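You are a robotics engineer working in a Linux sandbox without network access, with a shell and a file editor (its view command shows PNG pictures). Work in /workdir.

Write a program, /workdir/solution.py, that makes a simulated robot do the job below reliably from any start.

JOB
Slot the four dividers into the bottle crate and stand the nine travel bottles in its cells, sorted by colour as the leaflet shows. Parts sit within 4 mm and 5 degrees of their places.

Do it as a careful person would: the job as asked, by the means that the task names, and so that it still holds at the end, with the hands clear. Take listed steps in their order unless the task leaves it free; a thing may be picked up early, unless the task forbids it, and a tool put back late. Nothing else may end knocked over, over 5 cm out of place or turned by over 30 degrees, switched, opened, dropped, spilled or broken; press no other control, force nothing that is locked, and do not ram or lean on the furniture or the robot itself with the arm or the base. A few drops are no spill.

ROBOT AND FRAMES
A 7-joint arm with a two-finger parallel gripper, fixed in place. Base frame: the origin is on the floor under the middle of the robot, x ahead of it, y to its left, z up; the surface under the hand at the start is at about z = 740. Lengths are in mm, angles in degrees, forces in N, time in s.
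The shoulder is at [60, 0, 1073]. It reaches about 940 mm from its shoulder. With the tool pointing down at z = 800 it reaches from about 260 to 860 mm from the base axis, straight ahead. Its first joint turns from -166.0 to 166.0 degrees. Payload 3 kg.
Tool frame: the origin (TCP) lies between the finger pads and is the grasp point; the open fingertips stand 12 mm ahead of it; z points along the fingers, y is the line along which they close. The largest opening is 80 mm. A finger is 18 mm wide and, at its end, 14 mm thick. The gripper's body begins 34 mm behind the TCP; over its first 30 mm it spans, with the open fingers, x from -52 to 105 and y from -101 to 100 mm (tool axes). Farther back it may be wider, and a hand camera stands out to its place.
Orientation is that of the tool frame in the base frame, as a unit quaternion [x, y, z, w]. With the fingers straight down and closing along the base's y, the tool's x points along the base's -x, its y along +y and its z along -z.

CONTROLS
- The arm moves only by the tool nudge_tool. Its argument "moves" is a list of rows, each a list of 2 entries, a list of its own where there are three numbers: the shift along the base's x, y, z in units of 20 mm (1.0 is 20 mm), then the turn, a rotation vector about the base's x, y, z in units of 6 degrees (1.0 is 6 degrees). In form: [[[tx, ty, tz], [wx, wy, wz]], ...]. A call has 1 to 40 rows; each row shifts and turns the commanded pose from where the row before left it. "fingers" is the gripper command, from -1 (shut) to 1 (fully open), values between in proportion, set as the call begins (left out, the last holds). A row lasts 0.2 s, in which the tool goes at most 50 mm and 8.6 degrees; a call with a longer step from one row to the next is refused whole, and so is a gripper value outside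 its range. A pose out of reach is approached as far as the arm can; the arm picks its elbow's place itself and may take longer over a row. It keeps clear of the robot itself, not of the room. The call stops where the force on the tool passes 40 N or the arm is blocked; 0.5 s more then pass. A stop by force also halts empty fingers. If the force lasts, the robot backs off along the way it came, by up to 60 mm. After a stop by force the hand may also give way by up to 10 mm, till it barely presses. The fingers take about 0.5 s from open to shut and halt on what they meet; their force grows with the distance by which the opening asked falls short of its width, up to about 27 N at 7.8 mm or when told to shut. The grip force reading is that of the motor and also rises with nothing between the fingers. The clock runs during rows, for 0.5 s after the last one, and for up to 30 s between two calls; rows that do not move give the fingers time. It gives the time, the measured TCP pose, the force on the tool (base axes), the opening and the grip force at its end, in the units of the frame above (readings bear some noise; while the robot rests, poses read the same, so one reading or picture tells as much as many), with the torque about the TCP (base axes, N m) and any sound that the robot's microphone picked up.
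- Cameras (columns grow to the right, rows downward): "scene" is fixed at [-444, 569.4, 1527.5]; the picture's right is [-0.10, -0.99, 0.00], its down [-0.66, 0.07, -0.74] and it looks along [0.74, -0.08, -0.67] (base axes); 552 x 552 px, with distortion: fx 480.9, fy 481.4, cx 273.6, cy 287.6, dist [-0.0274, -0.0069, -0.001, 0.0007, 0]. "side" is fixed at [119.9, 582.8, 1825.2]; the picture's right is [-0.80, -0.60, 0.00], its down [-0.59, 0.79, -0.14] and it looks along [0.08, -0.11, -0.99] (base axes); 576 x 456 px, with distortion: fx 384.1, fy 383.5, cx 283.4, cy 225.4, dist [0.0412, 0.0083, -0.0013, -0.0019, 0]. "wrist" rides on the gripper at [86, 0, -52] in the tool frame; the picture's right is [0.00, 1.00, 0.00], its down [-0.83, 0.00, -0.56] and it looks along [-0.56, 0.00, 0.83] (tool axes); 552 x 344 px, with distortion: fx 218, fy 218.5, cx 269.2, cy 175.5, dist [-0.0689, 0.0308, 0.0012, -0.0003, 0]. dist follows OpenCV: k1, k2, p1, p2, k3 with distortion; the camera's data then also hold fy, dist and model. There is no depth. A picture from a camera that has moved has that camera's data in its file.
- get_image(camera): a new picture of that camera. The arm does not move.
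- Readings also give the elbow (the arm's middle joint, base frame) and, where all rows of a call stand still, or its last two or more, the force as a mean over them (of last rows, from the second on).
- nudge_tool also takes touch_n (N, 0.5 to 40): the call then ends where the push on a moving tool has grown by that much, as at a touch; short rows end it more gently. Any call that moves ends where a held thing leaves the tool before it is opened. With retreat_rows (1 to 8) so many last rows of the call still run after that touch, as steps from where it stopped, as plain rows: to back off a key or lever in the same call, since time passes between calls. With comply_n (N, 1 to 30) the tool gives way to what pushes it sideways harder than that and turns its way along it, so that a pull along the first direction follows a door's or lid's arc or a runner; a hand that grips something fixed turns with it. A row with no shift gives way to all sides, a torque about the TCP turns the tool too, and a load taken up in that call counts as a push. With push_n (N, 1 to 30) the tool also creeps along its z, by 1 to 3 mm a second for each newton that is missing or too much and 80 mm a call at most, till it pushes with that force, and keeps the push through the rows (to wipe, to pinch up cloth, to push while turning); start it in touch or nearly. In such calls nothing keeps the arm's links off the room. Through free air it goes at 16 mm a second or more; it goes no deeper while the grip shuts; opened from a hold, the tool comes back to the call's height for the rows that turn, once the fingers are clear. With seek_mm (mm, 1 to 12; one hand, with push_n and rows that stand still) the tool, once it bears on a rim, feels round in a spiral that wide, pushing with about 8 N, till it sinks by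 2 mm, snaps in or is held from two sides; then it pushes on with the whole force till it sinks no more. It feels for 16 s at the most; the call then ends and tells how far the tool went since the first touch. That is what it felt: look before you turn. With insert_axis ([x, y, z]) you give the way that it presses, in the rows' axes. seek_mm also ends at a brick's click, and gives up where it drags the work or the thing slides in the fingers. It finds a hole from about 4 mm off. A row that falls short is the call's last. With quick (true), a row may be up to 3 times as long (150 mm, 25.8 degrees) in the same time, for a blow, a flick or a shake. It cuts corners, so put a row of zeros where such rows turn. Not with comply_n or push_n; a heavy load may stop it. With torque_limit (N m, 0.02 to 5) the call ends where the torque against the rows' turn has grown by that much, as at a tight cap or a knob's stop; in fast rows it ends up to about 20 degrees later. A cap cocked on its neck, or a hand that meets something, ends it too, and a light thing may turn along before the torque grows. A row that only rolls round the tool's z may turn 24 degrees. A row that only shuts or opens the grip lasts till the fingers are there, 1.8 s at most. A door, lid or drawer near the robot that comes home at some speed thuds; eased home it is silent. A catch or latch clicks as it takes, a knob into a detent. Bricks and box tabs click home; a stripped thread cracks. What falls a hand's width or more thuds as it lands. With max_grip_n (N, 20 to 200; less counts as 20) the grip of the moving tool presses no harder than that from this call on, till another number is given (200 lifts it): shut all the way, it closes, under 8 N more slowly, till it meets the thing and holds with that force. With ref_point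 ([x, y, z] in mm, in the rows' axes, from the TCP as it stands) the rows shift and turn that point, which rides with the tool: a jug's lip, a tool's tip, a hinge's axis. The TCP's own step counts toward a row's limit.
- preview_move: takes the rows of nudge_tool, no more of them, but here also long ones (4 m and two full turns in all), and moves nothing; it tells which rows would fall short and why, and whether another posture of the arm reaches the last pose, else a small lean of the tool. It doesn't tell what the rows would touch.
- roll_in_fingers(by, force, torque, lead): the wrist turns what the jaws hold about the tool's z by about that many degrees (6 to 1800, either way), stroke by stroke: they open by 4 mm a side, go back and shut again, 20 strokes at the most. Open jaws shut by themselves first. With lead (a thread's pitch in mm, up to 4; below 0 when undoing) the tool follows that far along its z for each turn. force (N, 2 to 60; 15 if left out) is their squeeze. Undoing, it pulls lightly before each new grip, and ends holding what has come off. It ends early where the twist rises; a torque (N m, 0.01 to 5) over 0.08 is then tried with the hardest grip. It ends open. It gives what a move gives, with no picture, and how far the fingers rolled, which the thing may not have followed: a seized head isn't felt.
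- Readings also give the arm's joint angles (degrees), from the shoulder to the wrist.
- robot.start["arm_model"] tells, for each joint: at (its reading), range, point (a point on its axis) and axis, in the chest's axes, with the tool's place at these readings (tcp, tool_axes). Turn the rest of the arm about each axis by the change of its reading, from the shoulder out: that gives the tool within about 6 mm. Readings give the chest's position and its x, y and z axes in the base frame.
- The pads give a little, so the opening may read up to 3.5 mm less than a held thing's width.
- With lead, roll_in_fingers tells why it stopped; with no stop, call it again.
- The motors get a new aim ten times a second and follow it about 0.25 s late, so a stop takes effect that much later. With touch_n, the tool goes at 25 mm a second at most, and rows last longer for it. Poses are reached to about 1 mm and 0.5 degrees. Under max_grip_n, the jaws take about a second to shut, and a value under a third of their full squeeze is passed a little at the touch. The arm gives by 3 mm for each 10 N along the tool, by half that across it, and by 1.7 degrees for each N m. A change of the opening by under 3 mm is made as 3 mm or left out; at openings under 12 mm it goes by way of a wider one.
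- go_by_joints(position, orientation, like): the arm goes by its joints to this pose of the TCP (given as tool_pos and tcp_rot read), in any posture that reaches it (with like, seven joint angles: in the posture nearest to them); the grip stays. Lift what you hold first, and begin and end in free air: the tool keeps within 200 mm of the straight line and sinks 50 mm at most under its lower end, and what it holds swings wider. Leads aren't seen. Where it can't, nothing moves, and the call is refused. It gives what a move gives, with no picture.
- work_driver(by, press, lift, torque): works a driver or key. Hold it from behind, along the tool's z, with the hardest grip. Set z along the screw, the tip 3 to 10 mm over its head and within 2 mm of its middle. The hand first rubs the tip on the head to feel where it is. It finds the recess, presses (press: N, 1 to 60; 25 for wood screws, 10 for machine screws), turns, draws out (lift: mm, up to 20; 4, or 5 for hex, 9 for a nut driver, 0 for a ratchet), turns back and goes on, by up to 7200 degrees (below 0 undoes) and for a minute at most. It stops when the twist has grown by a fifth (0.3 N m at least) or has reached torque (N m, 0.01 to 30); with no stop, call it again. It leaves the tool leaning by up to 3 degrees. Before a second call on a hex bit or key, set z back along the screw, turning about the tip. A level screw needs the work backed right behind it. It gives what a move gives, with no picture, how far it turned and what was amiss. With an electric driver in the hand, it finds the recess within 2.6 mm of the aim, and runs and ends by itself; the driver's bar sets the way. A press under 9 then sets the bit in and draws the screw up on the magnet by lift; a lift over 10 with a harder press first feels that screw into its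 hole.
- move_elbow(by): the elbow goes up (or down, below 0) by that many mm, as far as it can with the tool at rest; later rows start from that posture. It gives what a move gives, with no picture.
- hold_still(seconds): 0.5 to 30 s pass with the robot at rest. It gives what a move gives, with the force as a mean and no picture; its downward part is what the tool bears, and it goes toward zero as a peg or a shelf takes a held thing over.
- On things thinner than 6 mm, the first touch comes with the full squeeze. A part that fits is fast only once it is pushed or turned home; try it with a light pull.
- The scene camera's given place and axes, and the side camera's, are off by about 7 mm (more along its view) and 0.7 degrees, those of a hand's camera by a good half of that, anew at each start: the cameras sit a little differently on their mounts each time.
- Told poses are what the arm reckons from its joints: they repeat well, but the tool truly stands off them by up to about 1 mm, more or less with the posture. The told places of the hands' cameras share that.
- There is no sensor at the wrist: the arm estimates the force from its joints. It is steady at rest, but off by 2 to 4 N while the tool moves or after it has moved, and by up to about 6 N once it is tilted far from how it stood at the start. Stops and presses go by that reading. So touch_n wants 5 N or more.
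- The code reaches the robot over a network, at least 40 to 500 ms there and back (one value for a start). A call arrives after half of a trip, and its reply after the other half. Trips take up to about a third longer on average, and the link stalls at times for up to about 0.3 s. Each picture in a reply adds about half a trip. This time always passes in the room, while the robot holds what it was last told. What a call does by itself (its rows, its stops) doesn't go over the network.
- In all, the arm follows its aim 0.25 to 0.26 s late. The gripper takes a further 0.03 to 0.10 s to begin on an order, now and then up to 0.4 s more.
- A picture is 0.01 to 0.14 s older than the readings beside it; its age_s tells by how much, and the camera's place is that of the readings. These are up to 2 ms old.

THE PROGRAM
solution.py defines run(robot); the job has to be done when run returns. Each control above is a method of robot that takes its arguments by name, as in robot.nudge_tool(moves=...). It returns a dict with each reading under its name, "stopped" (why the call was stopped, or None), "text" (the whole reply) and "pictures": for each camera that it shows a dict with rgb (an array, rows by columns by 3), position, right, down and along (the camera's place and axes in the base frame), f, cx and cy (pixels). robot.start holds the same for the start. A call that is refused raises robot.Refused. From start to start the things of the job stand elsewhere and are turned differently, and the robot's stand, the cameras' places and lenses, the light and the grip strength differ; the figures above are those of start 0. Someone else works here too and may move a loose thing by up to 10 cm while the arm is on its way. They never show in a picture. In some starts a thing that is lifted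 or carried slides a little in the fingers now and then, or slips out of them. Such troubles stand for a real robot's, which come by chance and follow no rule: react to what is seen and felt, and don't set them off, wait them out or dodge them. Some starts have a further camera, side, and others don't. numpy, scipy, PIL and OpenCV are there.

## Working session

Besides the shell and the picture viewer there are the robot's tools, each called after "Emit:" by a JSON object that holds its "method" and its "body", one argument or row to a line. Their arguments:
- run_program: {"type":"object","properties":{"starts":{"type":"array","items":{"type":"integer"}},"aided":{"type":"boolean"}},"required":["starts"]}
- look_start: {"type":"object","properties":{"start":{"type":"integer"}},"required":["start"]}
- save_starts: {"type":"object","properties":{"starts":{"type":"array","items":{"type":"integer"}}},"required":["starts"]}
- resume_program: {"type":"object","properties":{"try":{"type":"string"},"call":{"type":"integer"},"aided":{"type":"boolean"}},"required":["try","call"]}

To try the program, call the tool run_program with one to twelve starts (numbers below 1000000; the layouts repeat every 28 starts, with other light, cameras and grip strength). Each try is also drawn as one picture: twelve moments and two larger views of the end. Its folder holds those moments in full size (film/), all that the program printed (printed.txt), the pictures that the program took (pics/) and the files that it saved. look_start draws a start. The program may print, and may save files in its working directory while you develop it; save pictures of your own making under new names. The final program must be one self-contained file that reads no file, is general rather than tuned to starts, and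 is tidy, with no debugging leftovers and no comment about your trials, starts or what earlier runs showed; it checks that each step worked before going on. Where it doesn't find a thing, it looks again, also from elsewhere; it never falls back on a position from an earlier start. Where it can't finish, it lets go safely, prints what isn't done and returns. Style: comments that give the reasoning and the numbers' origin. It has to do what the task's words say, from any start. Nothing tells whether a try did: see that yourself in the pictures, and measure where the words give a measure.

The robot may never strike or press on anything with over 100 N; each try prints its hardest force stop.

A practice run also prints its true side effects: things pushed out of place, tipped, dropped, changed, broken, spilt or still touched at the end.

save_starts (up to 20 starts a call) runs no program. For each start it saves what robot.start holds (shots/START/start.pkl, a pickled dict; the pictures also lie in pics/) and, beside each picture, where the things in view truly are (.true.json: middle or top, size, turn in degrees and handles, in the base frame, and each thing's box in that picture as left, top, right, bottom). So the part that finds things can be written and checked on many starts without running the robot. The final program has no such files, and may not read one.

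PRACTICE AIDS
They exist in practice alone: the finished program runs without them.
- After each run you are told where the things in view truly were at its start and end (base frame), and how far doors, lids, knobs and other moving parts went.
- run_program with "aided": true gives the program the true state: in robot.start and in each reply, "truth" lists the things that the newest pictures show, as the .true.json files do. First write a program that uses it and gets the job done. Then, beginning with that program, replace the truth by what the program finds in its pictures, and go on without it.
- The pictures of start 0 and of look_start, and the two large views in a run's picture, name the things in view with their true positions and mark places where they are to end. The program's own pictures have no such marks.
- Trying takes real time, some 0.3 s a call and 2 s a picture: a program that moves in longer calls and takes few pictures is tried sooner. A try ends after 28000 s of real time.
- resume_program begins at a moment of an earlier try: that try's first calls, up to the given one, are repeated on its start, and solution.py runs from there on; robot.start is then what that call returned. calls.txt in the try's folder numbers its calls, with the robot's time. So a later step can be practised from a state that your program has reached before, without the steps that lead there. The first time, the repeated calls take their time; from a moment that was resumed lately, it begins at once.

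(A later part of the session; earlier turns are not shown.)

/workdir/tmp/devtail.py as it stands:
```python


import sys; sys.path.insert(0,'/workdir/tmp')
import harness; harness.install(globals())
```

Emit:
{"method": "run_program", "body": {
  "starts": [12],
  "aided": true
}}

```text
start 12: the program ran to its end; ended at 970 s after 616 calls; force stops 0; side effects: none; picture: runs/009_start12/film.png
truly, at the start (base frame, mm): long divider middle [506.0, 527.0, 783.0], turned -84.0 degrees; short divider middle [381.0, 513.0, 783.0], turned -84.0 degrees; long divider middle [449.0, 481.0, 783.0], turned -84.0 degrees; short divider middle [323.0, 467.0, 783.0], turned -84.0 degrees; pink travel bottle middle [362.0, -84.0, 814.0], turned -89.0 degrees; pink travel bottle middle [296.0, 42.0, 814.0], turned 140.0 degrees; pink travel bottle middle [581.0, -146.0, 806.0], turned 112.0 degrees; teal travel bottle middle [522.0, 47.0, 814.0], turned 161.0 degrees; teal travel bottle middle [454.0, -136.0, 814.0], turned -124.0 degrees; teal travel bottle middle [309.0, -76.0, 814.0], turned -92.0 degrees; orange travel bottle middle [309.0, -164.0, 814.0], turned -92.0 degrees; orange travel bottle middle [515.0, -33.0, 814.0], turned 119.0 degrees; orange travel bottle middle [389.0, 40.0, 814.0], turned -75.0 degrees; bottle crate middle [425.0, 220.0, 767.0], turned -90.0 degrees; parts board middle [401.0, -77.0, 744.0], turned -90.0 degrees; leaflet middle [789.0, 287.0, 873.0], turned -80.0 degrees
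truly, at the end (base frame, mm): long divider middle [405.0, 220.0, 784.0], turned -90.0 degrees; short divider middle [425.0, 251.0, 784.0], turned -180.0 degrees; long divider middle [445.0, 220.0, 784.0], turned -90.0 degrees; short divider middle [426.0, 189.0, 784.0], turned 180.0 degrees; pink travel bottle middle [386.0, 282.0, 815.0], turned 91.0 degrees; pink travel bottle middle [425.0, 281.0, 815.0], turned -90.0 degrees; pink travel bottle middle [465.0, 282.0, 815.0], turned 90.0 degrees; teal travel bottle middle [385.0, 221.0, 815.0], turned 90.0 degrees; teal travel bottle middle [465.0, 220.0, 815.0], turned -91.0 degrees; teal travel bottle middle [425.0, 220.0, 815.0], turned 90.0 degrees; orange travel bottle middle [413.0, 526.0, 766.0], turned 7.0 degrees; orange travel bottle middle [385.0, 159.0, 815.0], turned 90.0 degrees; orange travel bottle middle [465.0, 158.0, 815.0], turned -90.0 degrees; leaflet middle [789.0, 287.0, 873.0], turned -80.0 degrees; bottle crate middle [425.0, 220.0, 767.0], turned -90.0 degrees
Looking again: the orange bottle met something on its way down.
Looking again: the part slipped out of the fingers.
Looking again: the part slipped out of the fingers.
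Looking again: no way was found to fetch a part for the orange place.
Looking again: no way was found to fetch a part for the orange place.
Looking again: no way was found to fetch a part for the orange place.
Looking again: no way was found to fetch a part for the orange place.
Looking again: no way was found to fetch a part for the orange place.
Looking again: no way was found to fetch a part for the orange place.
Looking again: no way was found to fetch a part for the orange place.
Looking again: no way was found to fetch a part for the orange place.
Looking again: no way was found to fetch a part for the orange place.
Not done: orange
```

```bash
cd /workdir && sed -n 1,48p runs/009_start12/trace.txt | cut -c1-190; echo ......; grep -v "  fit" runs/009_start12/trace.txt | cut -c1-220 | sed -n 3,60p
```

```text
   0    0 c0 survey from v0
  28   44 c38 surveyed to v14 {} [17. 39. 61.] table 739.8 boards 2 True []
  28   44 c38 MOVE ('long', 1) long [449. 479. 818.] tilt 0 grip [-15.   0.  -8.] w 3.0 open 21.0 lean 0/0 -> ('long', 1) [445. 218. 819.] tilt 0
  31   60 c42    fit v14 0.98 d [1.3 0.2 0.  0.8 0.  0.3] long@[448.7 480.2 782.9] tilt0.6 err[-0.7  0.4 -0.1] yaw0.2 ttilt0
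  34   69 c44    fit v15 0.98 d [-1.5  0.  -0.   0.   0.   0. ] long@[448.8 478.7 782.9] tilt0.6 err[-2.2  0.4 -0.1] yaw0.2 ttilt0
  35   74 c46    grip 2.4 [-0.2 -0.9  2.5]
  38   79 c50    fit v16 1.00 d [ 0.1  0.1 -0.7  0.1  0.1 -0. ] long@[ 445.1  217.8 1031.9] tilt0.3 err[-2.2 -0.1 -1.1] yaw0.1 ttilt0
  38   79 c50    fit v16 1.00 d [ 0.3 -0.6  0.  -0.  -0.   0. ] crate@[424.3 217.9 766.8] tilt0.0 err[ 2.1 -0.7 -0.2] yaw0.0 ttilt0
  43   89 c54    fit v17 0.97 d [-0.7 -0.1  0.7  0.  -0.7  0. ] long@[445.1 217.7 835.1] tilt1.0 err[-2.3 -0.1  0.2] yaw-0.1 ttilt0
  43   89 c54    fit v17 1.00 d [-0.1  0.2  0.  -0.  -0.   0.1] crate@[424.4 218.1 766.8] tilt0.0 err[ 1.9 -0.6 -0.2] yaw0.1 ttilt0
  44   90 c56    fit v18 0.99 d [ 0.2 -0.   0.5  0.   0.1 -0. ] long@[443.5 218.2 834.6] tilt0.3 err[-1.8  0.5  0.6] yaw0.3 ttilt1
  44   90 c56    fit v18 1.00 d [-0.4 -0.1  0.  -0.  -0.   0. ] crate@[424.4 218.5 766.8] tilt0.0 err[ 1.5 -0.6 -0.2] yaw0.1 ttilt0
  45   91 c58    fit v19 0.97 d [-0.3  0.3  0.4 -0.  -0.4  0. ] long@[445.  218.5 835.1] tilt0.3 err[-1.5 -0.   1.1] yaw-0.2 ttilt1
  46   91 c58    fit v19 1.00 d [ 0.5 -0.1  0.  -0.  -0.  -0. ] crate@[424.3 218.  766.8] tilt0.0 err[ 2.  -0.7 -0.2] yaw0.1 ttilt0
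  47   93 c60    fit v20 0.96 d [ 0.1 -0.5 -0.3 -0.   0.2  0.1] long@[444.1 217.9 834.3] tilt0.4 err[-2.1 -0.   0.3] yaw0.3 ttilt1
  47   93 c60    fit v20 1.00 d [-0.3  0.3  0.  -0.  -0.   0. ] crate@[424.6 218.3 766.8] tilt0.0 err[ 1.7 -0.4 -0.2] yaw0.1 ttilt0
  51  102 c67    fit v22 1.00 d [ 1.4 -0.2  1.1  0.4  0.8  0.2] long@[444.2 218.8 784.9] tilt0.9 err[-1.2  0.8  0.9] yaw0.2 ttilt0
  51  102 c67 MOVE ('long', -1) long [504. 524. 817.] tilt 2 grip [-15.   0.  -8.] w 3.0 open 21.0 lean 2/0 -> ('long', -1) [405. 218. 819.] tilt 0
  52  106 c70    fit v23 0.92 d [-1.1 -0.9  0.  -0.8  0.  -0.2] long@[506.8 523.5 782.6] tilt3.4 err[-3.5 -0.4 -0.5] yaw-0.1 ttilt0
  54  114 c72    fit v24 0.71 d [ 0.8  0.3  0.   0.   0.  -0.4] long@[506.4 524.3 782.5] tilt3.4 err[-2.7 -0.1 -0.5] yaw-0.5 ttilt0
  55  119 c74    grip 2.4 [-2.2 -0.8  1.7]
  60  125 c78    fit v25 0.98 d [ 1.1  0.1 -0.4  0.1 -0.  -0. ] long@[ 404.6  219.3 1032.6] tilt0.1 err[-1.7 -0.6 -0.4] yaw-0.0 ttilt0
  60  125 c78    fit v25 1.00 d [ 0.2 -0.2 -0.  -0.  -0.  -0. ] crate@[424.3 218.1 766.8] tilt0.0 err[ 1.9 -0.7 -0.2] yaw0.1 ttilt0
  65  135 c82    fit v26 1.00 d [-0.6 -0.3  1.1  0.  -0.4  0.1] long@[403.8 217.  835. ] tilt0.3 err[-2.   0.2 -0. ] yaw0.0 ttilt0
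  65  135 c82    fit v26 0.99 d [-0.4  0.3 -0.   0.   0.   0. ] crate@[424.6 218.5 766.8] tilt0.0 err[ 1.5 -0.4 -0.2] yaw0.1 ttilt0
  66  136 c84    fit v27 0.99 d [-0.1  0.1  0.2  0.   0.1 -0. ] long@[404.8 218.9 834.5] tilt0.2 err[-2.1  0.2  0.5] yaw0.2 ttilt0
  66  136 c84    fit v27 1.00 d [ 0.1 -0.1 -0.  -0.   0.   0. ] crate@[424.5 218.5 766.8] tilt0.0 err[ 1.5 -0.5 -0.2] yaw0.1 ttilt0
  67  137 c86    fit v28 1.00 d [-0.2  0.4 -0.4  0.  -0.   0.1] long@[404.  218.  834.2] tilt0.3 err[-2.   0.   0.2] yaw0.1 ttilt1
  67  137 c86    fit v28 1.00 d [ 0.2 -0.4 -0.  -0.   0.  -0. ] crate@[424.1 218.3 766.8] tilt0.0 err[ 1.7 -0.9 -0.2] yaw0.1 ttilt0
  71  146 c93    fit v30 0.99 d [ 0.9  0.1  3.6 -0.1 -0.2  0. ] long@[404.3 219.2 787.4] tilt0.2 err[-0.8  0.7  3.4] yaw0.1 ttilt0
  71  146 c93 MOVE ('short', 1) short [322. 465. 818.] tilt 2 grip [ 0.  0. -8.] w 3.0 open 21.0 lean 2/0 -> ('short', 1) [424. 188. 819.] tilt 0
  72  150 c96    fit v31 0.89 d [-0.9  0.3 -0.  -2.4 -0.   0.2] short@[324.6 464.  783. ] tilt4.6 err[-3.1 -0.3  0. ] yaw0.2 ttilt3
  75  158 c98    fit v32 0.94 d [ 0.2 -0.3  0.1  2.6  0.   0. ] short@[323.3 464.1 783. ] tilt2.0 err[-2.8  1.   0.1] yaw0.2 ttilt3
  76  163 c100    grip 2.4 [0.6 0.6 2.4]
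  80  169 c104    fit v33 0.93 d [ 0.6 -0.9 -0.3  0.  -1.1  0.1] short@[ 425.9  186.9 1033.2] tilt0.8 err[-1.1 -2.1  0.2] yaw0.2 ttilt0
  80  169 c104    fit v33 0.97 d [ 0.   0.8 -0.   0.   0.  -0. ] crate@[424.9 218.3 766.8] tilt0.0 err[ 1.7 -0.1 -0.2] yaw0.1 ttilt0
  85  177 c108    fit v34 0.99 d [ 0.2 -0.2  0.6  0.   0.2 -0. ] short@[424.2 187.1 859.9] tilt0.4 err[-0.8 -1.9  0.9] yaw-0.1 ttilt1
  85  177 c108    fit v34 0.98 d [-0.5 -0.5  0.  -0.   0.   0. ] crate@[424.3 218.7 766.8] tilt0.0 err[ 1.3 -0.7 -0.2] yaw0.1 ttilt0
  86  179 c110    fit v35 0.99 d [ 0.1  0.1  0.1 -0.   0.2  0. ] short@[424.7 188.9 859.4] tilt0.4 err[-1.3 -1.1  1.4] yaw0.1 ttilt1
  86  179 c110    fit v35 1.00 d [ 0.2 -0.1  0.   0.   0.   0. ] crate@[424.2 218.6 766.8] tilt0.0 err[ 1.4 -0.8 -0.2] yaw0.1 ttilt0
  87  180 c112    fit v36 0.98 d [-0.1  0.1  0.1 -0.   0.2 -0. ] short@[424.6 187.9 859.5] tilt0.2 err[-1.4 -2.1  1.5] yaw0.0 ttilt1
  87  180 c112    fit v36 0.99 d [-0.   0.2  0.   0.   0.  -0. ] crate@[424.4 218.6 766.8] tilt0.0 err[ 1.4 -0.6 -0.2] yaw0.1 ttilt0
  88  181 c114    fit v37 0.98 d [ 0.1 -0.1  0.1  0.  -0.2  0. ] short@[424.4 187.8 859.4] tilt0.4 err[-1.6 -1.3  1.3] yaw0.0 ttilt1
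  89  181 c114    fit v37 0.99 d [ 0.  -0.2 -0.  -0.   0.  -0. ] crate@[424.2 218.6 766.8] tilt0.0 err[ 1.4 -0.8 -0.2] yaw0.1 ttilt0
  90  185 c115    ! nudge_tool stopped in row 2: the force on the tool changed by as much as was asked; the commanded pose now lies on the row's line, as far along as the tool got [] [423.8,
  92  187 c117    fit v38 0.99 d [ 0.1 -0.  -0.1 -0.   0.1 -0.1] short@[423.7 188.  863.7] tilt0.1 err[-1.3 -2.   0.7] yaw0.1 ttilt1
  92  187 c117    fit v38 0.98 d [-0.1  0.2 -0.  -0.   0.   0. ] crate@[424.4 218.6 766.8] tilt0.0 err[ 1.4 -0.6 -0.2] yaw0.2 ttilt0
  93  188 c119    fit v39 1.00 d [-0.4  0.1  0.2  0.  -0.   0. ] short@[425.3 189.7 859.6] tilt0.2 err[-0.7 -1.3  1.6] yaw0.1 ttilt0
......
  28   44 c38 MOVE ('long', 1) long [449. 479. 818.] tilt 0 grip [-15.   0.  -8.] w 3.0 open 21.0 lean 0/0 -> ('long', 1) [445. 218. 819.] tilt 0
  35   74 c46    grip 2.4 [-0.2 -0.9  2.5]
  51  102 c67 MOVE ('long', -1) long [504. 524. 817.] tilt 2 grip [-15.   0.  -8.] w 3.0 open 21.0 lean 2/0 -> ('long', -1) [405. 218. 819.] tilt 0
  55  119 c74    grip 2.4 [-2.2 -0.8  1.7]
  71  146 c93 MOVE ('short', 1) short [322. 465. 818.] tilt 2 grip [ 0.  0. -8.] w 3.0 open 21.0 lean 2/0 -> ('short', 1) [424. 188. 819.] tilt 0
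  76  163 c100    grip 2.4 [0.6 0.6 2.4]
  90  185 c115    ! nudge_tool stopped in row 2: the force on the tool changed by as much as was asked; the commanded pose now lies on the row's line, as far along as the tool got [] [423.8, 189.5, 812.1] [0.4, -1.2, 1.7
  98  194 c126    ! nudge_tool stopped in row 1: the force on the tool changed by as much as was asked; the commanded pose now lies on the row's line, as far along as the tool got [] [423.2, 190.3, 856.9] [-1.1, 0.3, 0.3
 111  211 c143 MOVE ('short', -1) short [379. 512. 818.] tilt 2 grip [ 0.  0. -8.] w 3.0 open 21.0 lean 2/0 -> ('short', -1) [424. 249. 819.] tilt 0
 116  228 c150    grip 2.4 [-0.1  0.2  1.3]
 130  250 c165    ! nudge_tool stopped in row 2: the force on the tool changed by as much as was asked; the commanded pose now lies on the row's line, as far along as the tool got [] [424.1, 249.8, 811.5] [-0.1, -1.7, 2.
 143  267 c182 MOVE ('pink', 1) pink [ 582. -149.  805.] tilt 0 grip [ 0.  0. 54.] w 30.0 open 48.0 lean 0/0 -> ('pink', 1) [464. 280. 817.] tilt 0
 148  287 c190    grip 27.9 [-1.1  1.6  1. ]
 159  309 c203 MOVE ('pink', -1) pink [362. -86. 813.] tilt 0 grip [ 0.  0. 54.] w 52.0 open 70.0 lean 14/14 -> ('pink', -1) [385. 279. 817.] tilt 0
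 164  327 c210    grip 47.9 [-1.5 -0.4  0.2]
 176  352 c223 MOVE ('pink', 0) pink [296.  40. 814.] tilt 0 grip [ 0.  0. 54.] w 52.0 open 70.0 lean 29/29 -> ('pink', 0) [425. 280. 817.] tilt 0
 181  369 c230    grip 48.3 [-1.1  2.1  0.3]
 192  390 c242 MOVE ('teal', 1) teal [ 454. -138.  814.] tilt 0 grip [ 0.  0. 54.] w 30.0 open 48.0 lean 0/0 -> ('teal', 1) [464. 218. 817.] tilt 0
 197  409 c250    grip 27.9 [-0.6  0.9  2.8]
 209  429 c262 MOVE ('teal', -1) teal [522.  45. 814.] tilt 0 grip [ 0.  0. 54.] w 30.0 open 48.0 lean 0/0 -> ('teal', -1) [384. 218. 817.] tilt 0
 213  447 c269    grip 28.2 [-0.7  0.2  3.6]
 226  469 c281 MOVE ('teal', 0) teal [309. -79. 814.] tilt 0 grip [-0. -2. 64.] w 52.0 open 70.0 lean 29/29 -> ('teal', 0) [424. 218. 838.] tilt 0
 231  488 c288    grip 47.6 [-0.8  1.   2. ]
 241  512 c300 MOVE ('orange', 1) orange [389.  38. 814.] tilt 0 grip [ 0.  0. 54.] w 30.0 open 48.0 lean 0/0 -> ('orange', 1) [464. 158. 817.] tilt 0
 246  529 c307    grip 27.9 [-0.3  0.8  2.7]
 256  549 c319 MOVE ('orange', -1) orange [515. -36. 813.] tilt 0 grip [ 0.  0. 54.] w 30.0 open 48.0 lean 0/0 -> ('orange', -1) [384. 157. 817.] tilt 0
 260  564 c326    grip 27.9 [-0.3  0.6  2.7]
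 274  584 c338 MOVE ('orange', 0) orange [ 309. -170.  809.] tilt 0 grip [ 0.  0. 44.] w 30.0 open 48.0 lean 15/15 -> None [640. -40. 808.] tilt 0
 279  605 c346    grip 28.2 [ 0.3 -0.2  3.1]
 293  628 c358 MOVE ('orange', 0) orange [646. -41. 803.] tilt 2 grip [ 0.  0. 54.] w 30.0 open 48.0 lean 2/0 -> None [640. -40. 808.] tilt 0
 299  646 c365    grip 27.9 [-0.8  1.4  2.9]
 315  666 c377 MOVE ('orange', 0) orange [639. -39. 804.] tilt 1 grip [ 0.  0. 54.] w 30.0 open 48.0 lean 1/0 -> None [640. -40. 808.] tilt 0
 319  685 c384    grip 27.9 [-1.2  0.8  1.8]
 326  698 c390    ! nudge_tool stopped in row 6: the force on the tool changed by as much as was asked; the commanded pose now lies on the row's line, as far along as the tool got [] [641.6, -39.1, 873.4] [-1.1, 1.0, 2.0
 326  698 c390 PRINT Looking again: the orange bottle met something on its way down.
 326  698 c390 survey from v117
 342  724 c414 surveyed to v126 {} [17. 39. 61.] table 739.8 boards 2 True []
 344  728 c416    ! go_by_joints the held thing left the tool; the commanded pose is now the measured one [] [406.9, 492.6, 1070.7] [6.7, -4.2, 2.2] [0.31, 0.53, -0.23] 0.0
 344  728 c416 PRINT Looking again: the part slipped out of the fingers.
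 344  728 c416 survey from v126
 360  747 c435 surveyed to v135 {} [17. 39. 61.] table 739.8 boards 2 True [('orange', 90)]
 361  747 c435 MOVE ('orange', 0) orange [397. 500. 776.] tilt 90 grip [0. 0. 0.] w 52.0 open 70.0 lean 1/0 -> None [640. -40. 756.] tilt 89
 368  776 c442    grip 49.6 [-0.9  0.6  2.4]
 369  779 c444    ! nudge_tool stopped in row 5: the held thing left the tool; the commanded pose is now the measured one [] [398.3, 501.2, 957.2] [-1.1, -0.7, 2.2] [0.03, -0.22, -0.06] 0.0
 369  779 c444 PRINT Looking again: the part slipped out of the fingers.
 369  779 c444 survey from v137
 382  800 c464 surveyed to v146 {} [17. 39. 61.] table 739.8 boards 2 True [('orange', 91)]
 382  800 c464 PRINT Looking again: no way was found to fetch a part for the orange place.
 382  800 c464 survey from v146
 393  824 c483 surveyed to v155 {} [17. 39. 61.] table 739.8 boards 2 True [('orange', 91)]
 393  824 c483 PRINT Looking again: no way was found to fetch a part for the orange place.
 393  824 c483 survey from v155
 403  844 c502 surveyed to v164 {} [17. 39. 61.] table 739.8 boards 2 True [('orange', 91)]
 404  844 c502 PRINT Looking again: no way was found to fetch a part for the orange place.
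 404  844 c502 survey from v164
 414  865 c521 surveyed to v173 {} [17. 39. 61.] table 739.8 boards 2 True [('orange', 91)]
 414  865 c521 PRINT Looking again: no way was found to fetch a part for the orange place.
 414  865 c521 survey from v173
```

View /workdir/runs/009_start12/film.png

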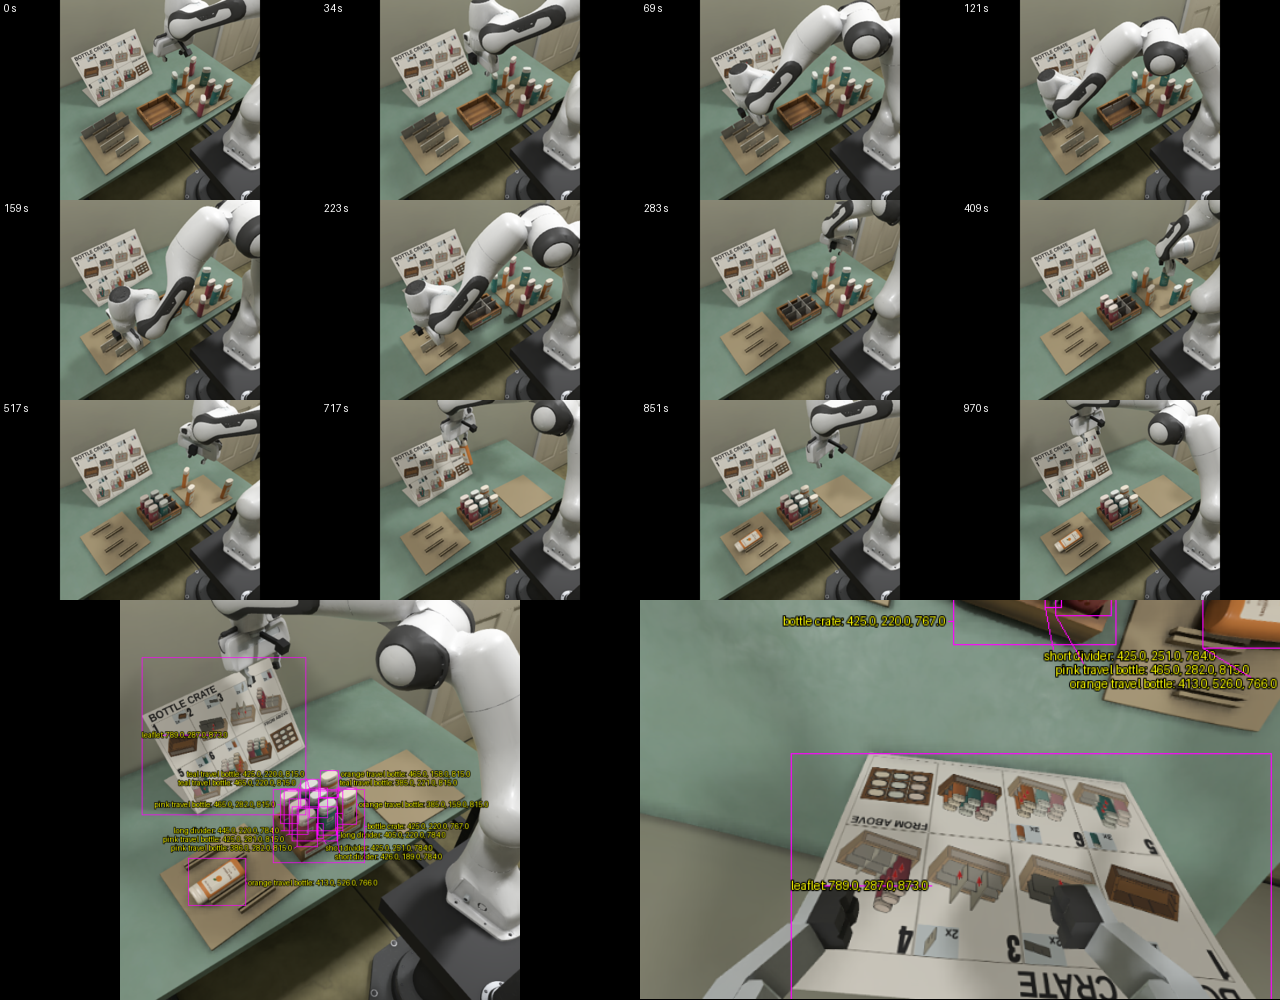

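```bash
cd /workdir && awk '$1>=143 && $1<=370' runs/009_start12/trace.txt | grep -v crate@ | cut -c11-170 | sed 's/ ttilt/ tt/' | awk 'NR<=16 || NR>=60'
```

```text
c182 MOVE ('pink', 1) pink [ 582. -149.  805.] tilt 0 grip [ 0.  0. 54.] w 30.0 open 48.0 lean 0/0 -> ('pink', 1) [464. 280. 817.] tilt 0
c186    fit v64 0.79 d [ 2.2  0.8 -1.3 -0.   0.   1.5] pink@[ 580.  -147.1  803.8] tilt0.1 err[-0.6  1.4 -2.2] yaw1.5 tt0
c188    fit v65 0.86 d [ 0.2 -0.7  0.6 -0.3  0.  -0.6] pink@[ 580.6 -146.7  804.4] tilt0.3 err[-0.4  0.7 -1.6] yaw0.9 tt0
c190    grip 27.9 [-1.1  1.6  1. ]
c195    fit v66 0.94 d [-0.2  0.3  0.9  0.3  0.4 -0.7] pink@[ 463.7  279.5 1006.4] tilt0.3 err[-1.5  0.3 -0.6] yaw-0.2 tt0
c203    fit v68 0.90 d [-0.4 -0.5 -1.1  0.2  1.5 -0.3] pink@[465.1 278.7 814.2] tilt1.6 err[-3.3 -0.1 -0.9] yaw-0.4 tt0
c203 MOVE ('pink', -1) pink [362. -86. 813.] tilt 0 grip [ 0.  0. 54.] w 52.0 open 70.0 lean 14/14 -> ('pink', -1) [385. 279. 817.] tilt 0
c206    fit v69 0.95 d [ 0.5  2.1 -1.1  0.   0.  -0.4] pink@[360.4 -86.1 811.7] tilt0.1 err[-2.   1.6 -2.3] yaw0.0 tt0
c208    fit v70 0.90 d [ 0.4 -0.9  1.4 -0.1  0.1 -0.2] pink@[361.3 -85.6 813. ] tilt0.1 err[-1.6  0.7 -1. ] yaw-0.2 tt0
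c210    grip 47.9 [-1.5 -0.4  0.2]
c215    fit v71 0.85 d [ 1.3 -1.6  0.8  0.2 -0.2 -0.4] pink@[ 382.8  278.5 1006.3] tilt0.2 err[ 1.5 -0.2 -0.7] yaw-0.5 tt0
c223    fit v73 0.90 d [-0.4  0.3 -1.1 -1.  -0.1  0.5] pink@[385.4 279.9 814.2] tilt1.0 err[ 2.1 -0.6 -0.8] yaw-0.3 tt0
c223 MOVE ('pink', 0) pink [296.  40. 814.] tilt 0 grip [ 0.  0. 54.] w 52.0 open 70.0 lean 29/29 -> ('pink', 0) [425. 280. 817.] tilt 0
c226    fit v74 0.88 d [-1.1 -0.7 -1.4 -0.1  0.  -0.4] pink@[297.1  39.5 812.6] tilt0.2 err[-2.5  1.1 -1.4] yaw-1.1 tt0
c228    fit v75 0.81 d [ 0.7 -0.1 -1.  -0.1  0.  -0.3] pink@[296.7  40.1 811.5] tilt0.3 err[-1.8  1.  -2.5] yaw-1.3 tt0
c230    grip 48.3 [-1.1  2.1  0.3]
c377    fit v113 0.73 d [-0.9  0.6 -3.9  0.6 -1.7  0.3] orange@[639.2 -39.3 803.9] tilt1.8 err[ 2.2 -1.2 -2.1] yaw0.3 tt0
c377 MOVE ('orange', 0) orange [639. -39. 804.] tilt 1 grip [ 0.  0. 54.] w 30.0 open 48.0 lean 1/0 -> None [640. -40. 808.] tilt 0
c380    fit v114 0.88 d [-0.1 -0.4 -0.6  0.1  0.   0.1] orange@[639.  -39.7 803.3] tilt1.8 err[ 2.  -1.6 -2.7] yaw0.4 tt0
c382    fit v115 0.85 d [ 1.2  0.1 -0.8 -0.  -0.   0.9] orange@[640.2 -39.7 802.5] tilt1.8 err[ 3.2 -1.5 -3.6] yaw1.2 tt0
c384    grip 27.9 [-1.2  0.8  1.8]
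c388    fit v116 0.71 d [-2.7 -0.7  2.9  0.2  1.9 -0.2] orange@[ 638.   -40.2 1008.6] tilt1.6 err[ 0.2 -1.2 -1.3] yaw-0.3 tt1
c390    ! nudge_tool stopped in row 6: the force on the tool changed by as much as was asked; the commanded pose now lies on the row's line, as far along as the
c390 PRINT Looking again: the orange bottle met something on its way down.
c390 survey from v117
c414 surveyed to v126 {} [17. 39. 61.] table 739.8 boards 2 True []
c416    ! go_by_joints the held thing left the tool; the commanded pose is now the measured one [] [406.9, 492.6, 1070.7] [6.7, -4.2, 2.2] [0.31, 0.53, -0.23] 0
c416 PRINT Looking again: the part slipped out of the fingers.
c416 survey from v126
c435 surveyed to v135 {} [17. 39. 61.] table 739.8 boards 2 True [('orange', 90)]
c435 MOVE ('orange', 0) orange [397. 500. 776.] tilt 90 grip [0. 0. 0.] w 52.0 open 70.0 lean 1/0 -> None [640. -40. 756.] tilt 89
c438    fit v135 0.86 d [-1.1 -3.1 -1.   0.9  0.1 -2.3] orange@[397.1 499.1 772.8] tilt91.2 err[-2.8 -4.4 -2.6] yaw0.5 tt90
c440    fit v136 0.77 d [ 1.4  4.3  1.6 -0.5  0.1  0.9] orange@[397.8 501.2 777. ] tilt90.7 err[-1.4  0.  -1.1] yaw0.6 tt90
c442    grip 49.6 [-0.9  0.6  2.4]
c444    ! nudge_tool stopped in row 5: the held thing left the tool; the commanded pose is now the measured one [] [398.3, 501.2, 957.2] [-1.1, -0.7, 2.2] [0.03
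c444 PRINT Looking again: the part slipped out of the fingers.
c444 survey from v137
```

```bash
cd /workdir && ls && wc -l src/*.py && cat build.py && cat src/00_head.py src/10_geom.py src/20_shapes.py
```

```text
build.py
data
pics
runs
shots
solution.py
src
start0
tmp
   35 src/00_head.py
   88 src/10_geom.py
  277 src/20_shapes.py
  143 src/30_view.py
  100 src/35_fit.py
  283 src/40_find.py
  141 src/50_arm.py
  200 src/60_plan.py
  115 src/70_world.py
  358 src/80_job.py
 1740 total
import glob,sys
s=''.join(open(f).read() for f in sorted(glob.glob('/workdir/src/*.py')))
s=s.rstrip()+'\n'
open('/workdir/tmp/sol.py','w').write(s)
if len(sys.argv)>1:
    if sys.argv[1]=='dev': s+=open('/workdir/tmp/devtail.py').read()
    open('/workdir/solution.py','w').write(s)
print(s.count('\n'),'lines')
"""Slot the four dividers into the bottle crate and stand the nine bottles in its cells.

The program keeps a 3-D model of everything on the table and fits it to pictures of the
wrist camera. It looks again before every grip and after every step, and takes its next
step from what it has seen, so that moved, slipped and fallen things are dealt with in the
same way as those that lie about at the start.

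Lengths are in mm, angles in degrees, forces in N. A pose is a 4 x 4 matrix in the base frame.
"""
import copy
import functools
import itertools
from collections import Counter, namedtuple

import cv2
import numpy as np
from scipy import ndimage
from scipy.spatial import ConvexHull
from scipy.spatial.transform import Rotation

# The leaflet: long dividers, short dividers, then one colour of bottle after the other,
# each in its column, from left to right as seen from the crate's labelled side.
DIVIDERS = ("long", "short")
COLOURS = ("pink", "teal", "orange")
# The places in the order of filling. A finger does not fit between two bottles, so a column's
# middle cell comes last: until then it has room for a finger.
PLACES = [(kind, side) for kind in DIVIDERS for side in (1, -1)] + [(kind, row) for kind in COLOURS for row in (1, -1, 0)]

NOMINAL_TABLE = 740.0   # from the robot's description; measured anew on the crate


class Trouble(Exception):
    """A step did not go as planned; the program looks again and plans anew."""


# ---------------------------------------------------------------------------- poses

X, Y, Z = np.eye(3)


def pose(position=(0, 0, 0), rotation=None):
    result = np.eye(4)
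    result[:3, 3] = position
    if rotation is not None:
        result[:3, :3] = rotation
    return result


def shift(x=0.0, y=0.0, z=0.0):
    return pose((x, y, z))


def turn(axis, angle):
    return pose(rotation=Rotation.from_rotvec(np.radians(angle) * np.asarray(axis, float)).as_matrix())


def upright(x, y, z, yaw):
    return shift(x, y, z) @ turn(Z, yaw)


def inverse(frame):
    return pose(-frame[:3, 3] @ frame[:3, :3], frame[:3, :3].T)


def apply(frame, points):
    return np.asarray(points, float) @ frame[:3, :3].T + frame[:3, 3]


def rotation_vector(frame):
    return Rotation.from_matrix(frame[:3, :3]).as_rotvec(degrees=True)


def step_pose(step):
    """The pose for six numbers: a shift and a rotation vector."""
    return pose(step[:3], Rotation.from_rotvec(step[3:], degrees=True).as_matrix())


def step_between(start, end):
    """Shift and rotation vector from one pose to another, in the base's axes."""
    return np.r_[end[:3, 3] - start[:3, 3], rotation_vector(end @ inverse(start))]


def stepped(start, step):
    """The pose that is reached by such a step."""
    return shift(*(start[:3, 3] + step[:3])) @ step_pose(np.r_[0, 0, 0, step[3:]]) @ pose(rotation=start[:3, :3])


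def gap_between(start, end):
    """Distance and angle between two poses."""
    step = step_between(start, end)
    return np.linalg.norm(step[:3]), np.linalg.norm(step[3:])


def heading(vector):
    return np.degrees(np.arctan2(vector[1], vector[0]))


def wrap(angle, period=360.0):
    return (angle + period / 2) % period - period / 2


def tilt_of(frame):
    """Angle between a frame's z and the vertical."""
    return np.degrees(np.arccos(np.clip(frame[2, 2], -1, 1)))


def unit(vectors):
    return vectors / np.maximum(np.linalg.norm(vectors, axis=-1, keepdims=True), 1e-9)


def lattice(*axes):
    """All combinations of the given values, one in each row."""
    return np.stack(np.meshgrid(*axes, indexing="ij"), -1).reshape(-1, len(axes)).astype(float)


def pointing_down(position, yaw, lean=0.0):
    """A tool pose with the fingers down and the camera looking toward the heading `yaw`.

    At a lean of 34 the camera looks straight down; at 0 the fingers do.
    """
    return upright(*position, yaw) @ turn(Y, 180 + lean)


# ---------------------------------------------------------------------------- shapes

class Convex:
    """A convex solid, given by its corners."""

    def __init__(self, corners):
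        self.corners = np.asarray(corners, float)
        planes = np.unique(ConvexHull(self.corners).equations.round(5), axis=0)
        self.normals, self.offsets = planes[:, :3], planes[:, 3]
        self.centre = self.corners.mean(0)
        self.radius = np.linalg.norm(self.corners - self.centre, axis=1).max()

    def distance(self, points):
        """Below 0 inside; outside never more than the true distance."""
        return (points @ self.normals.T + self.offsets).max(-1)

    def hides(self, eye, points, margin):
        """Whether the solid, grown by `margin`, lies between the eye and each point."""
        start = self.normals @ eye + self.offsets - margin
        rate = (points - eye) @ self.normals.T
        crossing = -start / np.where(np.abs(rate) < 1e-9, 1e-9, rate)
        enter = np.where(rate < 0, crossing, 0).max(-1)
        leave = np.where(rate >= 0, crossing, 1).min(-1)
        return enter < leave

    def surface(self, spacing):
        """Points on all edges and faces, at most `spacing` apart."""
        points = []
        for a, b, c in self.corners[ConvexHull(self.corners).simplices]:
            n = int(max(np.linalg.norm(b - a), np.linalg.norm(c - a), np.linalg.norm(c - b)) / spacing) + 1
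            weights = lattice(range(n + 1), range(n + 1)) / n
            points.append(a + weights[weights.sum(1) < 1.001] @ np.array([b - a, c - a]))
        points = np.vstack([self.corners] + points)
        return points[np.unique((points / (0.7 * spacing)).round(), axis=0, return_index=True)[1]]


@functools.lru_cache(maxsize=256)
def skin_of(parts):
    """Points on the surface of some convex parts, closer together on the small ones."""
    return np.vstack([part.surface(np.clip(part.radius / 7, 4, 25)) for part in parts])


def box(xs, ys, zs):
    return Convex(lattice(xs, ys, zs))


def both(half):
    return (-half, half)


def outline_of(corners, eye, spacing):
    """Points along a convex solid's outline as seen from the eye, and their directions.

    The directions run so that the solid lies on their right in a picture.
    """
    along = unit(corners.mean(0) - eye)
    right = unit(np.cross(along, [0.31, 0.57, 0.76]))
    seen = (corners - eye) @ np.c_[right, np.cross(along, right), along]
    flat = (seen[:, :2] / np.maximum(seen[:, 2:], 1.0)).astype(np.float32)
    ring = corners[cv2.convexHull(1000 * flat, returnPoints=False).ravel()]
    return along_line(np.vstack([ring, ring[:1]]), spacing)


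def along_line(line, spacing):
    """Evenly spaced points on a polyline, and its direction at each."""
    line = np.asarray(line, float)
    pieces = np.diff(line, axis=0)
    ends = np.r_[0, np.cumsum(np.linalg.norm(pieces, axis=1))]
    count = max(1, round(ends[-1] / spacing))
    at = (np.arange(count) + 0.5) * ends[-1] / count
    piece = np.clip(np.searchsorted(ends, at) - 1, 0, len(pieces) - 1)
    directions = unit(pieces[piece])
    return line[piece] + (at - ends[piece])[:, None] * directions, directions


class Thing:
    """Something in the room: convex parts in a frame of its own, and that frame's pose.

    `edges` gives what a camera at `eye` (in the thing's frame) should see of it, as a list of
    (points, directions, colour class on the right of the direction or None).
    """

    parts = ()
    colour = None

    def __init__(self, frame):
        self.frame = frame

    @property
    def position(self):
        return self.frame[:3, 3]

    @property
    def skin(self):
        return apply(self.frame, skin_of(self.parts))

    def at(self, frame):
        """A copy in another pose."""
        twin = copy.copy(self)
        twin.frame = frame
        return twin

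    def distance(self, points):
        local = apply(inverse(self.frame), points)
        return np.min([part.distance(local) for part in self.parts], axis=0)

    def hides(self, eye, points, margin=0.0):
        back = inverse(self.frame)
        eye, points = apply(back, eye), apply(back, points)
        hidden = np.zeros(len(points), bool)
        rays = unit(points - eye)
        for part in self.parts:
            near = np.linalg.norm(np.cross(rays, part.centre - eye), axis=1) < part.radius + 2 * abs(margin)
            if near.any():
                hidden[near] |= part.hides(eye, points[near], margin)
        return hidden

    def edges(self, eye, spacing):
        return [(*outline_of(self.parts[0].corners, eye, spacing), self.colour)]


class Table:
    """As much of the table top as was seen."""

    def __init__(self, points):
        self.height = NOMINAL_TABLE
        self.low, self.high = points[:, :2].min(0), points[:, :2].max(0)
        ring = points[ConvexHull(points[:, :2]).vertices, :2]
        self.outline = Convex([(x, y, z) for x, y in ring for z in both(1e4)])

    def inset(self, points):
        """How far inside the table's edge points lie, given by x and y."""
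        return -self.outline.distance(np.c_[points[:, :2], np.zeros(len(points))])


class Board(Thing):
    """A parts board; its frame lies in the middle of its underside."""

    HALF, HEIGHT = 128.0, 8.0
    parts = (box(both(HALF), both(HALF), (0, HEIGHT)),)
    colour = "board"


class Leaflet(Thing):
    """The leaflet's stand; its frame lies in the middle of the sheet's foot, y to the back."""

    HALF, RUN, HEIGHT, DEPTH = 210.0, 150.0, 265.0, 193.0
    SHEET = np.array([(-HALF, 0, 0), (HALF, 0, 0), (HALF, RUN, HEIGHT), (-HALF, RUN, HEIGHT)])
    parts = (Convex(np.vstack([SHEET, [(-HALF, DEPTH, 0), (HALF, DEPTH, 0)]])),)
    colour = "neutral"

    def edges(self, eye, spacing):
        return [(*outline_of(self.SHEET, eye, 2 * spacing), self.colour)]


class Crate(Thing):
    """The crate; its frame lies in the middle of its underside, with the label toward -y.

    All sizes were measured in pictures. The grooves lie half a pitch to either side of the
    middle, and the cells a whole pitch apart.
    """

    HALF_X, HALF_Y, HEIGHT, WALL, FLOOR = 100.8, 69.3, 54.0, 10.8, 9.0
    PITCH_X, PITCH_Y, GROOVE_WIDTH = 61.0, 40.0, 4.4
    OUTSIDE = box(both(HALF_X), both(HALF_Y), (0, HEIGHT))
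    parts = (box((HALF_X - WALL, HALF_X), both(HALF_Y), (0, HEIGHT)),
             box((-HALF_X, WALL - HALF_X), both(HALF_Y), (0, HEIGHT)),
             box(both(HALF_X), (HALF_Y - WALL, HALF_Y), (0, HEIGHT)),
             box(both(HALF_X), (-HALF_Y, WALL - HALF_Y), (0, HEIGHT)),
             box(both(HALF_X), both(HALF_Y), (0, FLOOR)))
    colour = "wood"

    def edges(self, eye, spacing):
        points, directions = outline_of(self.OUTSIDE.corners, eye, spacing)
        # Contact shadows blur the foot, so only the rim and the upright corners count.
        result = [(points[points[:, 2] > 8], directions[points[:, 2] > 8], self.colour)]
        walls = ((0, self.HALF_X, self.HALF_Y, self.PITCH_Y), (90, self.HALF_Y, self.HALF_X, self.PITCH_X))
        for (angle, out, side, pitch), back in itertools.product(walls, (0, 180)):
            wall = shift(z=self.HEIGHT) @ turn(Z, angle + back)
            face, end = out - self.WALL, side - self.WALL - 2
            near, far = (pitch - self.GROOVE_WIDTH) / 2, (pitch + self.GROOVE_WIDTH) / 2
            lines = [[(face, a, 0), (face, b, 0)] for a, b in ((-end, -far - 2), (2 - near, near - 2), (far + 2, end))]
            if apply(inverse(wall), eye)[0] > out + 15:
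                lines.append([(out, 2 - side, 0), (out, side - 2, 0)])
            result += [(*along_line(apply(wall, line), spacing), None) for line in lines]
        return result

    def place(self, kind, index):
        """The pose in which a part belongs; see PLACES."""
        if kind == "long":
            return self.frame @ shift(0, index * self.PITCH_Y / 2, self.FLOOR + Divider.HEIGHT)
        if kind == "short":
            return self.frame @ upright(index * self.PITCH_X / 2, 0, self.FLOOR + Divider.HEIGHT, 90)
        column = COLOURS.index(kind) - 1
        return self.frame @ shift(column * self.PITCH_X, index * self.PITCH_Y, self.FLOOR + Bottle.HALF)


class Divider(Thing):
    """A divider; its frame lies in the middle of its upper edge, x along it and z up."""

    HEIGHT, THICKNESS, CHAMFER = 70.0, 3.0, 2.0
    LENGTHS = {"long": 188.0, "short": 125.0}
    colour = "neutral"

    def __init__(self, frame, kind):
        super().__init__(frame)
        self.kind, self.half = kind, self.LENGTHS[kind] / 2
        self.name = kind + " divider"
        ends = lattice(both(self.half), both(self.THICKNESS / 2), (self.CHAMFER - self.HEIGHT, -self.CHAMFER))
        rims = lattice(both(self.half - self.CHAMFER), both(self.THICKNESS / 2), (-self.HEIGHT, 0))
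        self.parts = (Convex(np.vstack([ends, rims])),)


def oblong(scale, z, count=32):
    """A ring round a bottle: a superellipse of 52 x 30 mm, shrunk by `scale`."""
    angle = np.arange(count) * 2 * np.pi / count
    x, y = np.cos(angle), np.sin(angle)
    size = scale / (np.abs(x) ** 2.7 + np.abs(y) ** 2.7) ** (1 / 2.7)
    return np.c_[26 * x * size, 15 * y * size, np.full(count, z)]


class Bottle(Thing):
    """A bottle; its frame lies in its middle, x along its width and z toward the cap."""

    HALF, WIDTH, THICKNESS, SHOULDER = 66.5, 52.0, 30.0, 42.7
    PROFILE = ((0.83, -HALF), (0.975, 4 - HALF), (0.975, SHOULDER), (0.945, 58.5), (0.87, 66.2))   # as seen
    SKIN = np.vstack([oblong(*ring) for ring in PROFILE])
    parts = (Convex(np.vstack([oblong(*ring, 16) for ring in ((1, -HALF), (1, HALF - 10), (0.9, HALF))])),)

    def __init__(self, frame, colour):
        super().__init__(frame)
        self.kind = self.colour = colour
        self.name = f"{colour} bottle"

    @property
    def stands(self):
        return tilt_of(self.frame) < 8

    def edges(self, eye, spacing):
        points, directions = outline_of(self.SKIN, eye, spacing)
        body, cap = points[:, 2] < self.SHOULDER - 2, points[:, 2] > self.SHOULDER + 2
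        result = [(points[body], directions[body], self.colour), (points[cap], directions[cap], "neutral")]
        for ring, colour in ((self.PROFILE[2], self.colour), (self.PROFILE[-1], None)):
            ring = oblong(*ring)
            points, directions = along_line(np.vstack([ring, ring[:1]]), 0.7 * spacing)
            facing = np.sum(np.cross(directions, Z) * unit(eye - points), axis=1) > 0.2
            if colour or eye[2] > self.HALF + 15:
                result.append((points[facing], directions[facing], colour))
        return result


@functools.lru_cache(maxsize=None)
def finger_parts(opening):
    inner = opening / 2
    tip = lattice(both(9), (inner, inner + 14), (-7, 12))
    root = np.vstack([lattice(both(9), (inner + 7, inner + 15), [-7]),
                      lattice(both(10.5), (inner + 12, inner + 27), (-34, -22))])
    return tuple(Convex(corners * [1, side, 1]) for corners in (tip, root) for side in (-1, 1))


class Hand(Thing):
    """The gripper in the tool frame, as described and as measured in side views."""

    HOUSING = box(both(21), both(101), (-112, -34))
    REST = (box((-53, -21), both(22), (-84, -44)),       # the box on the housing's back
            box((74, 108), both(16), (-82, -42)),        # the camera
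            box((21, 80), both(8), (-100, -64)),         # its bracket
            box(both(45), both(45), (-260, -100)),       # the wrist
            box(both(45), (-90, -45), (-152, -108)))     # its handle

    def __init__(self, frame, opening, whole=True):
        """Unless `whole`, only the parts that the wrist camera can see."""
        super().__init__(frame)
        self.fingers = finger_parts(round(opening))
        self.parts = self.fingers + (self.HOUSING,) + (self.REST if whole else ())
```

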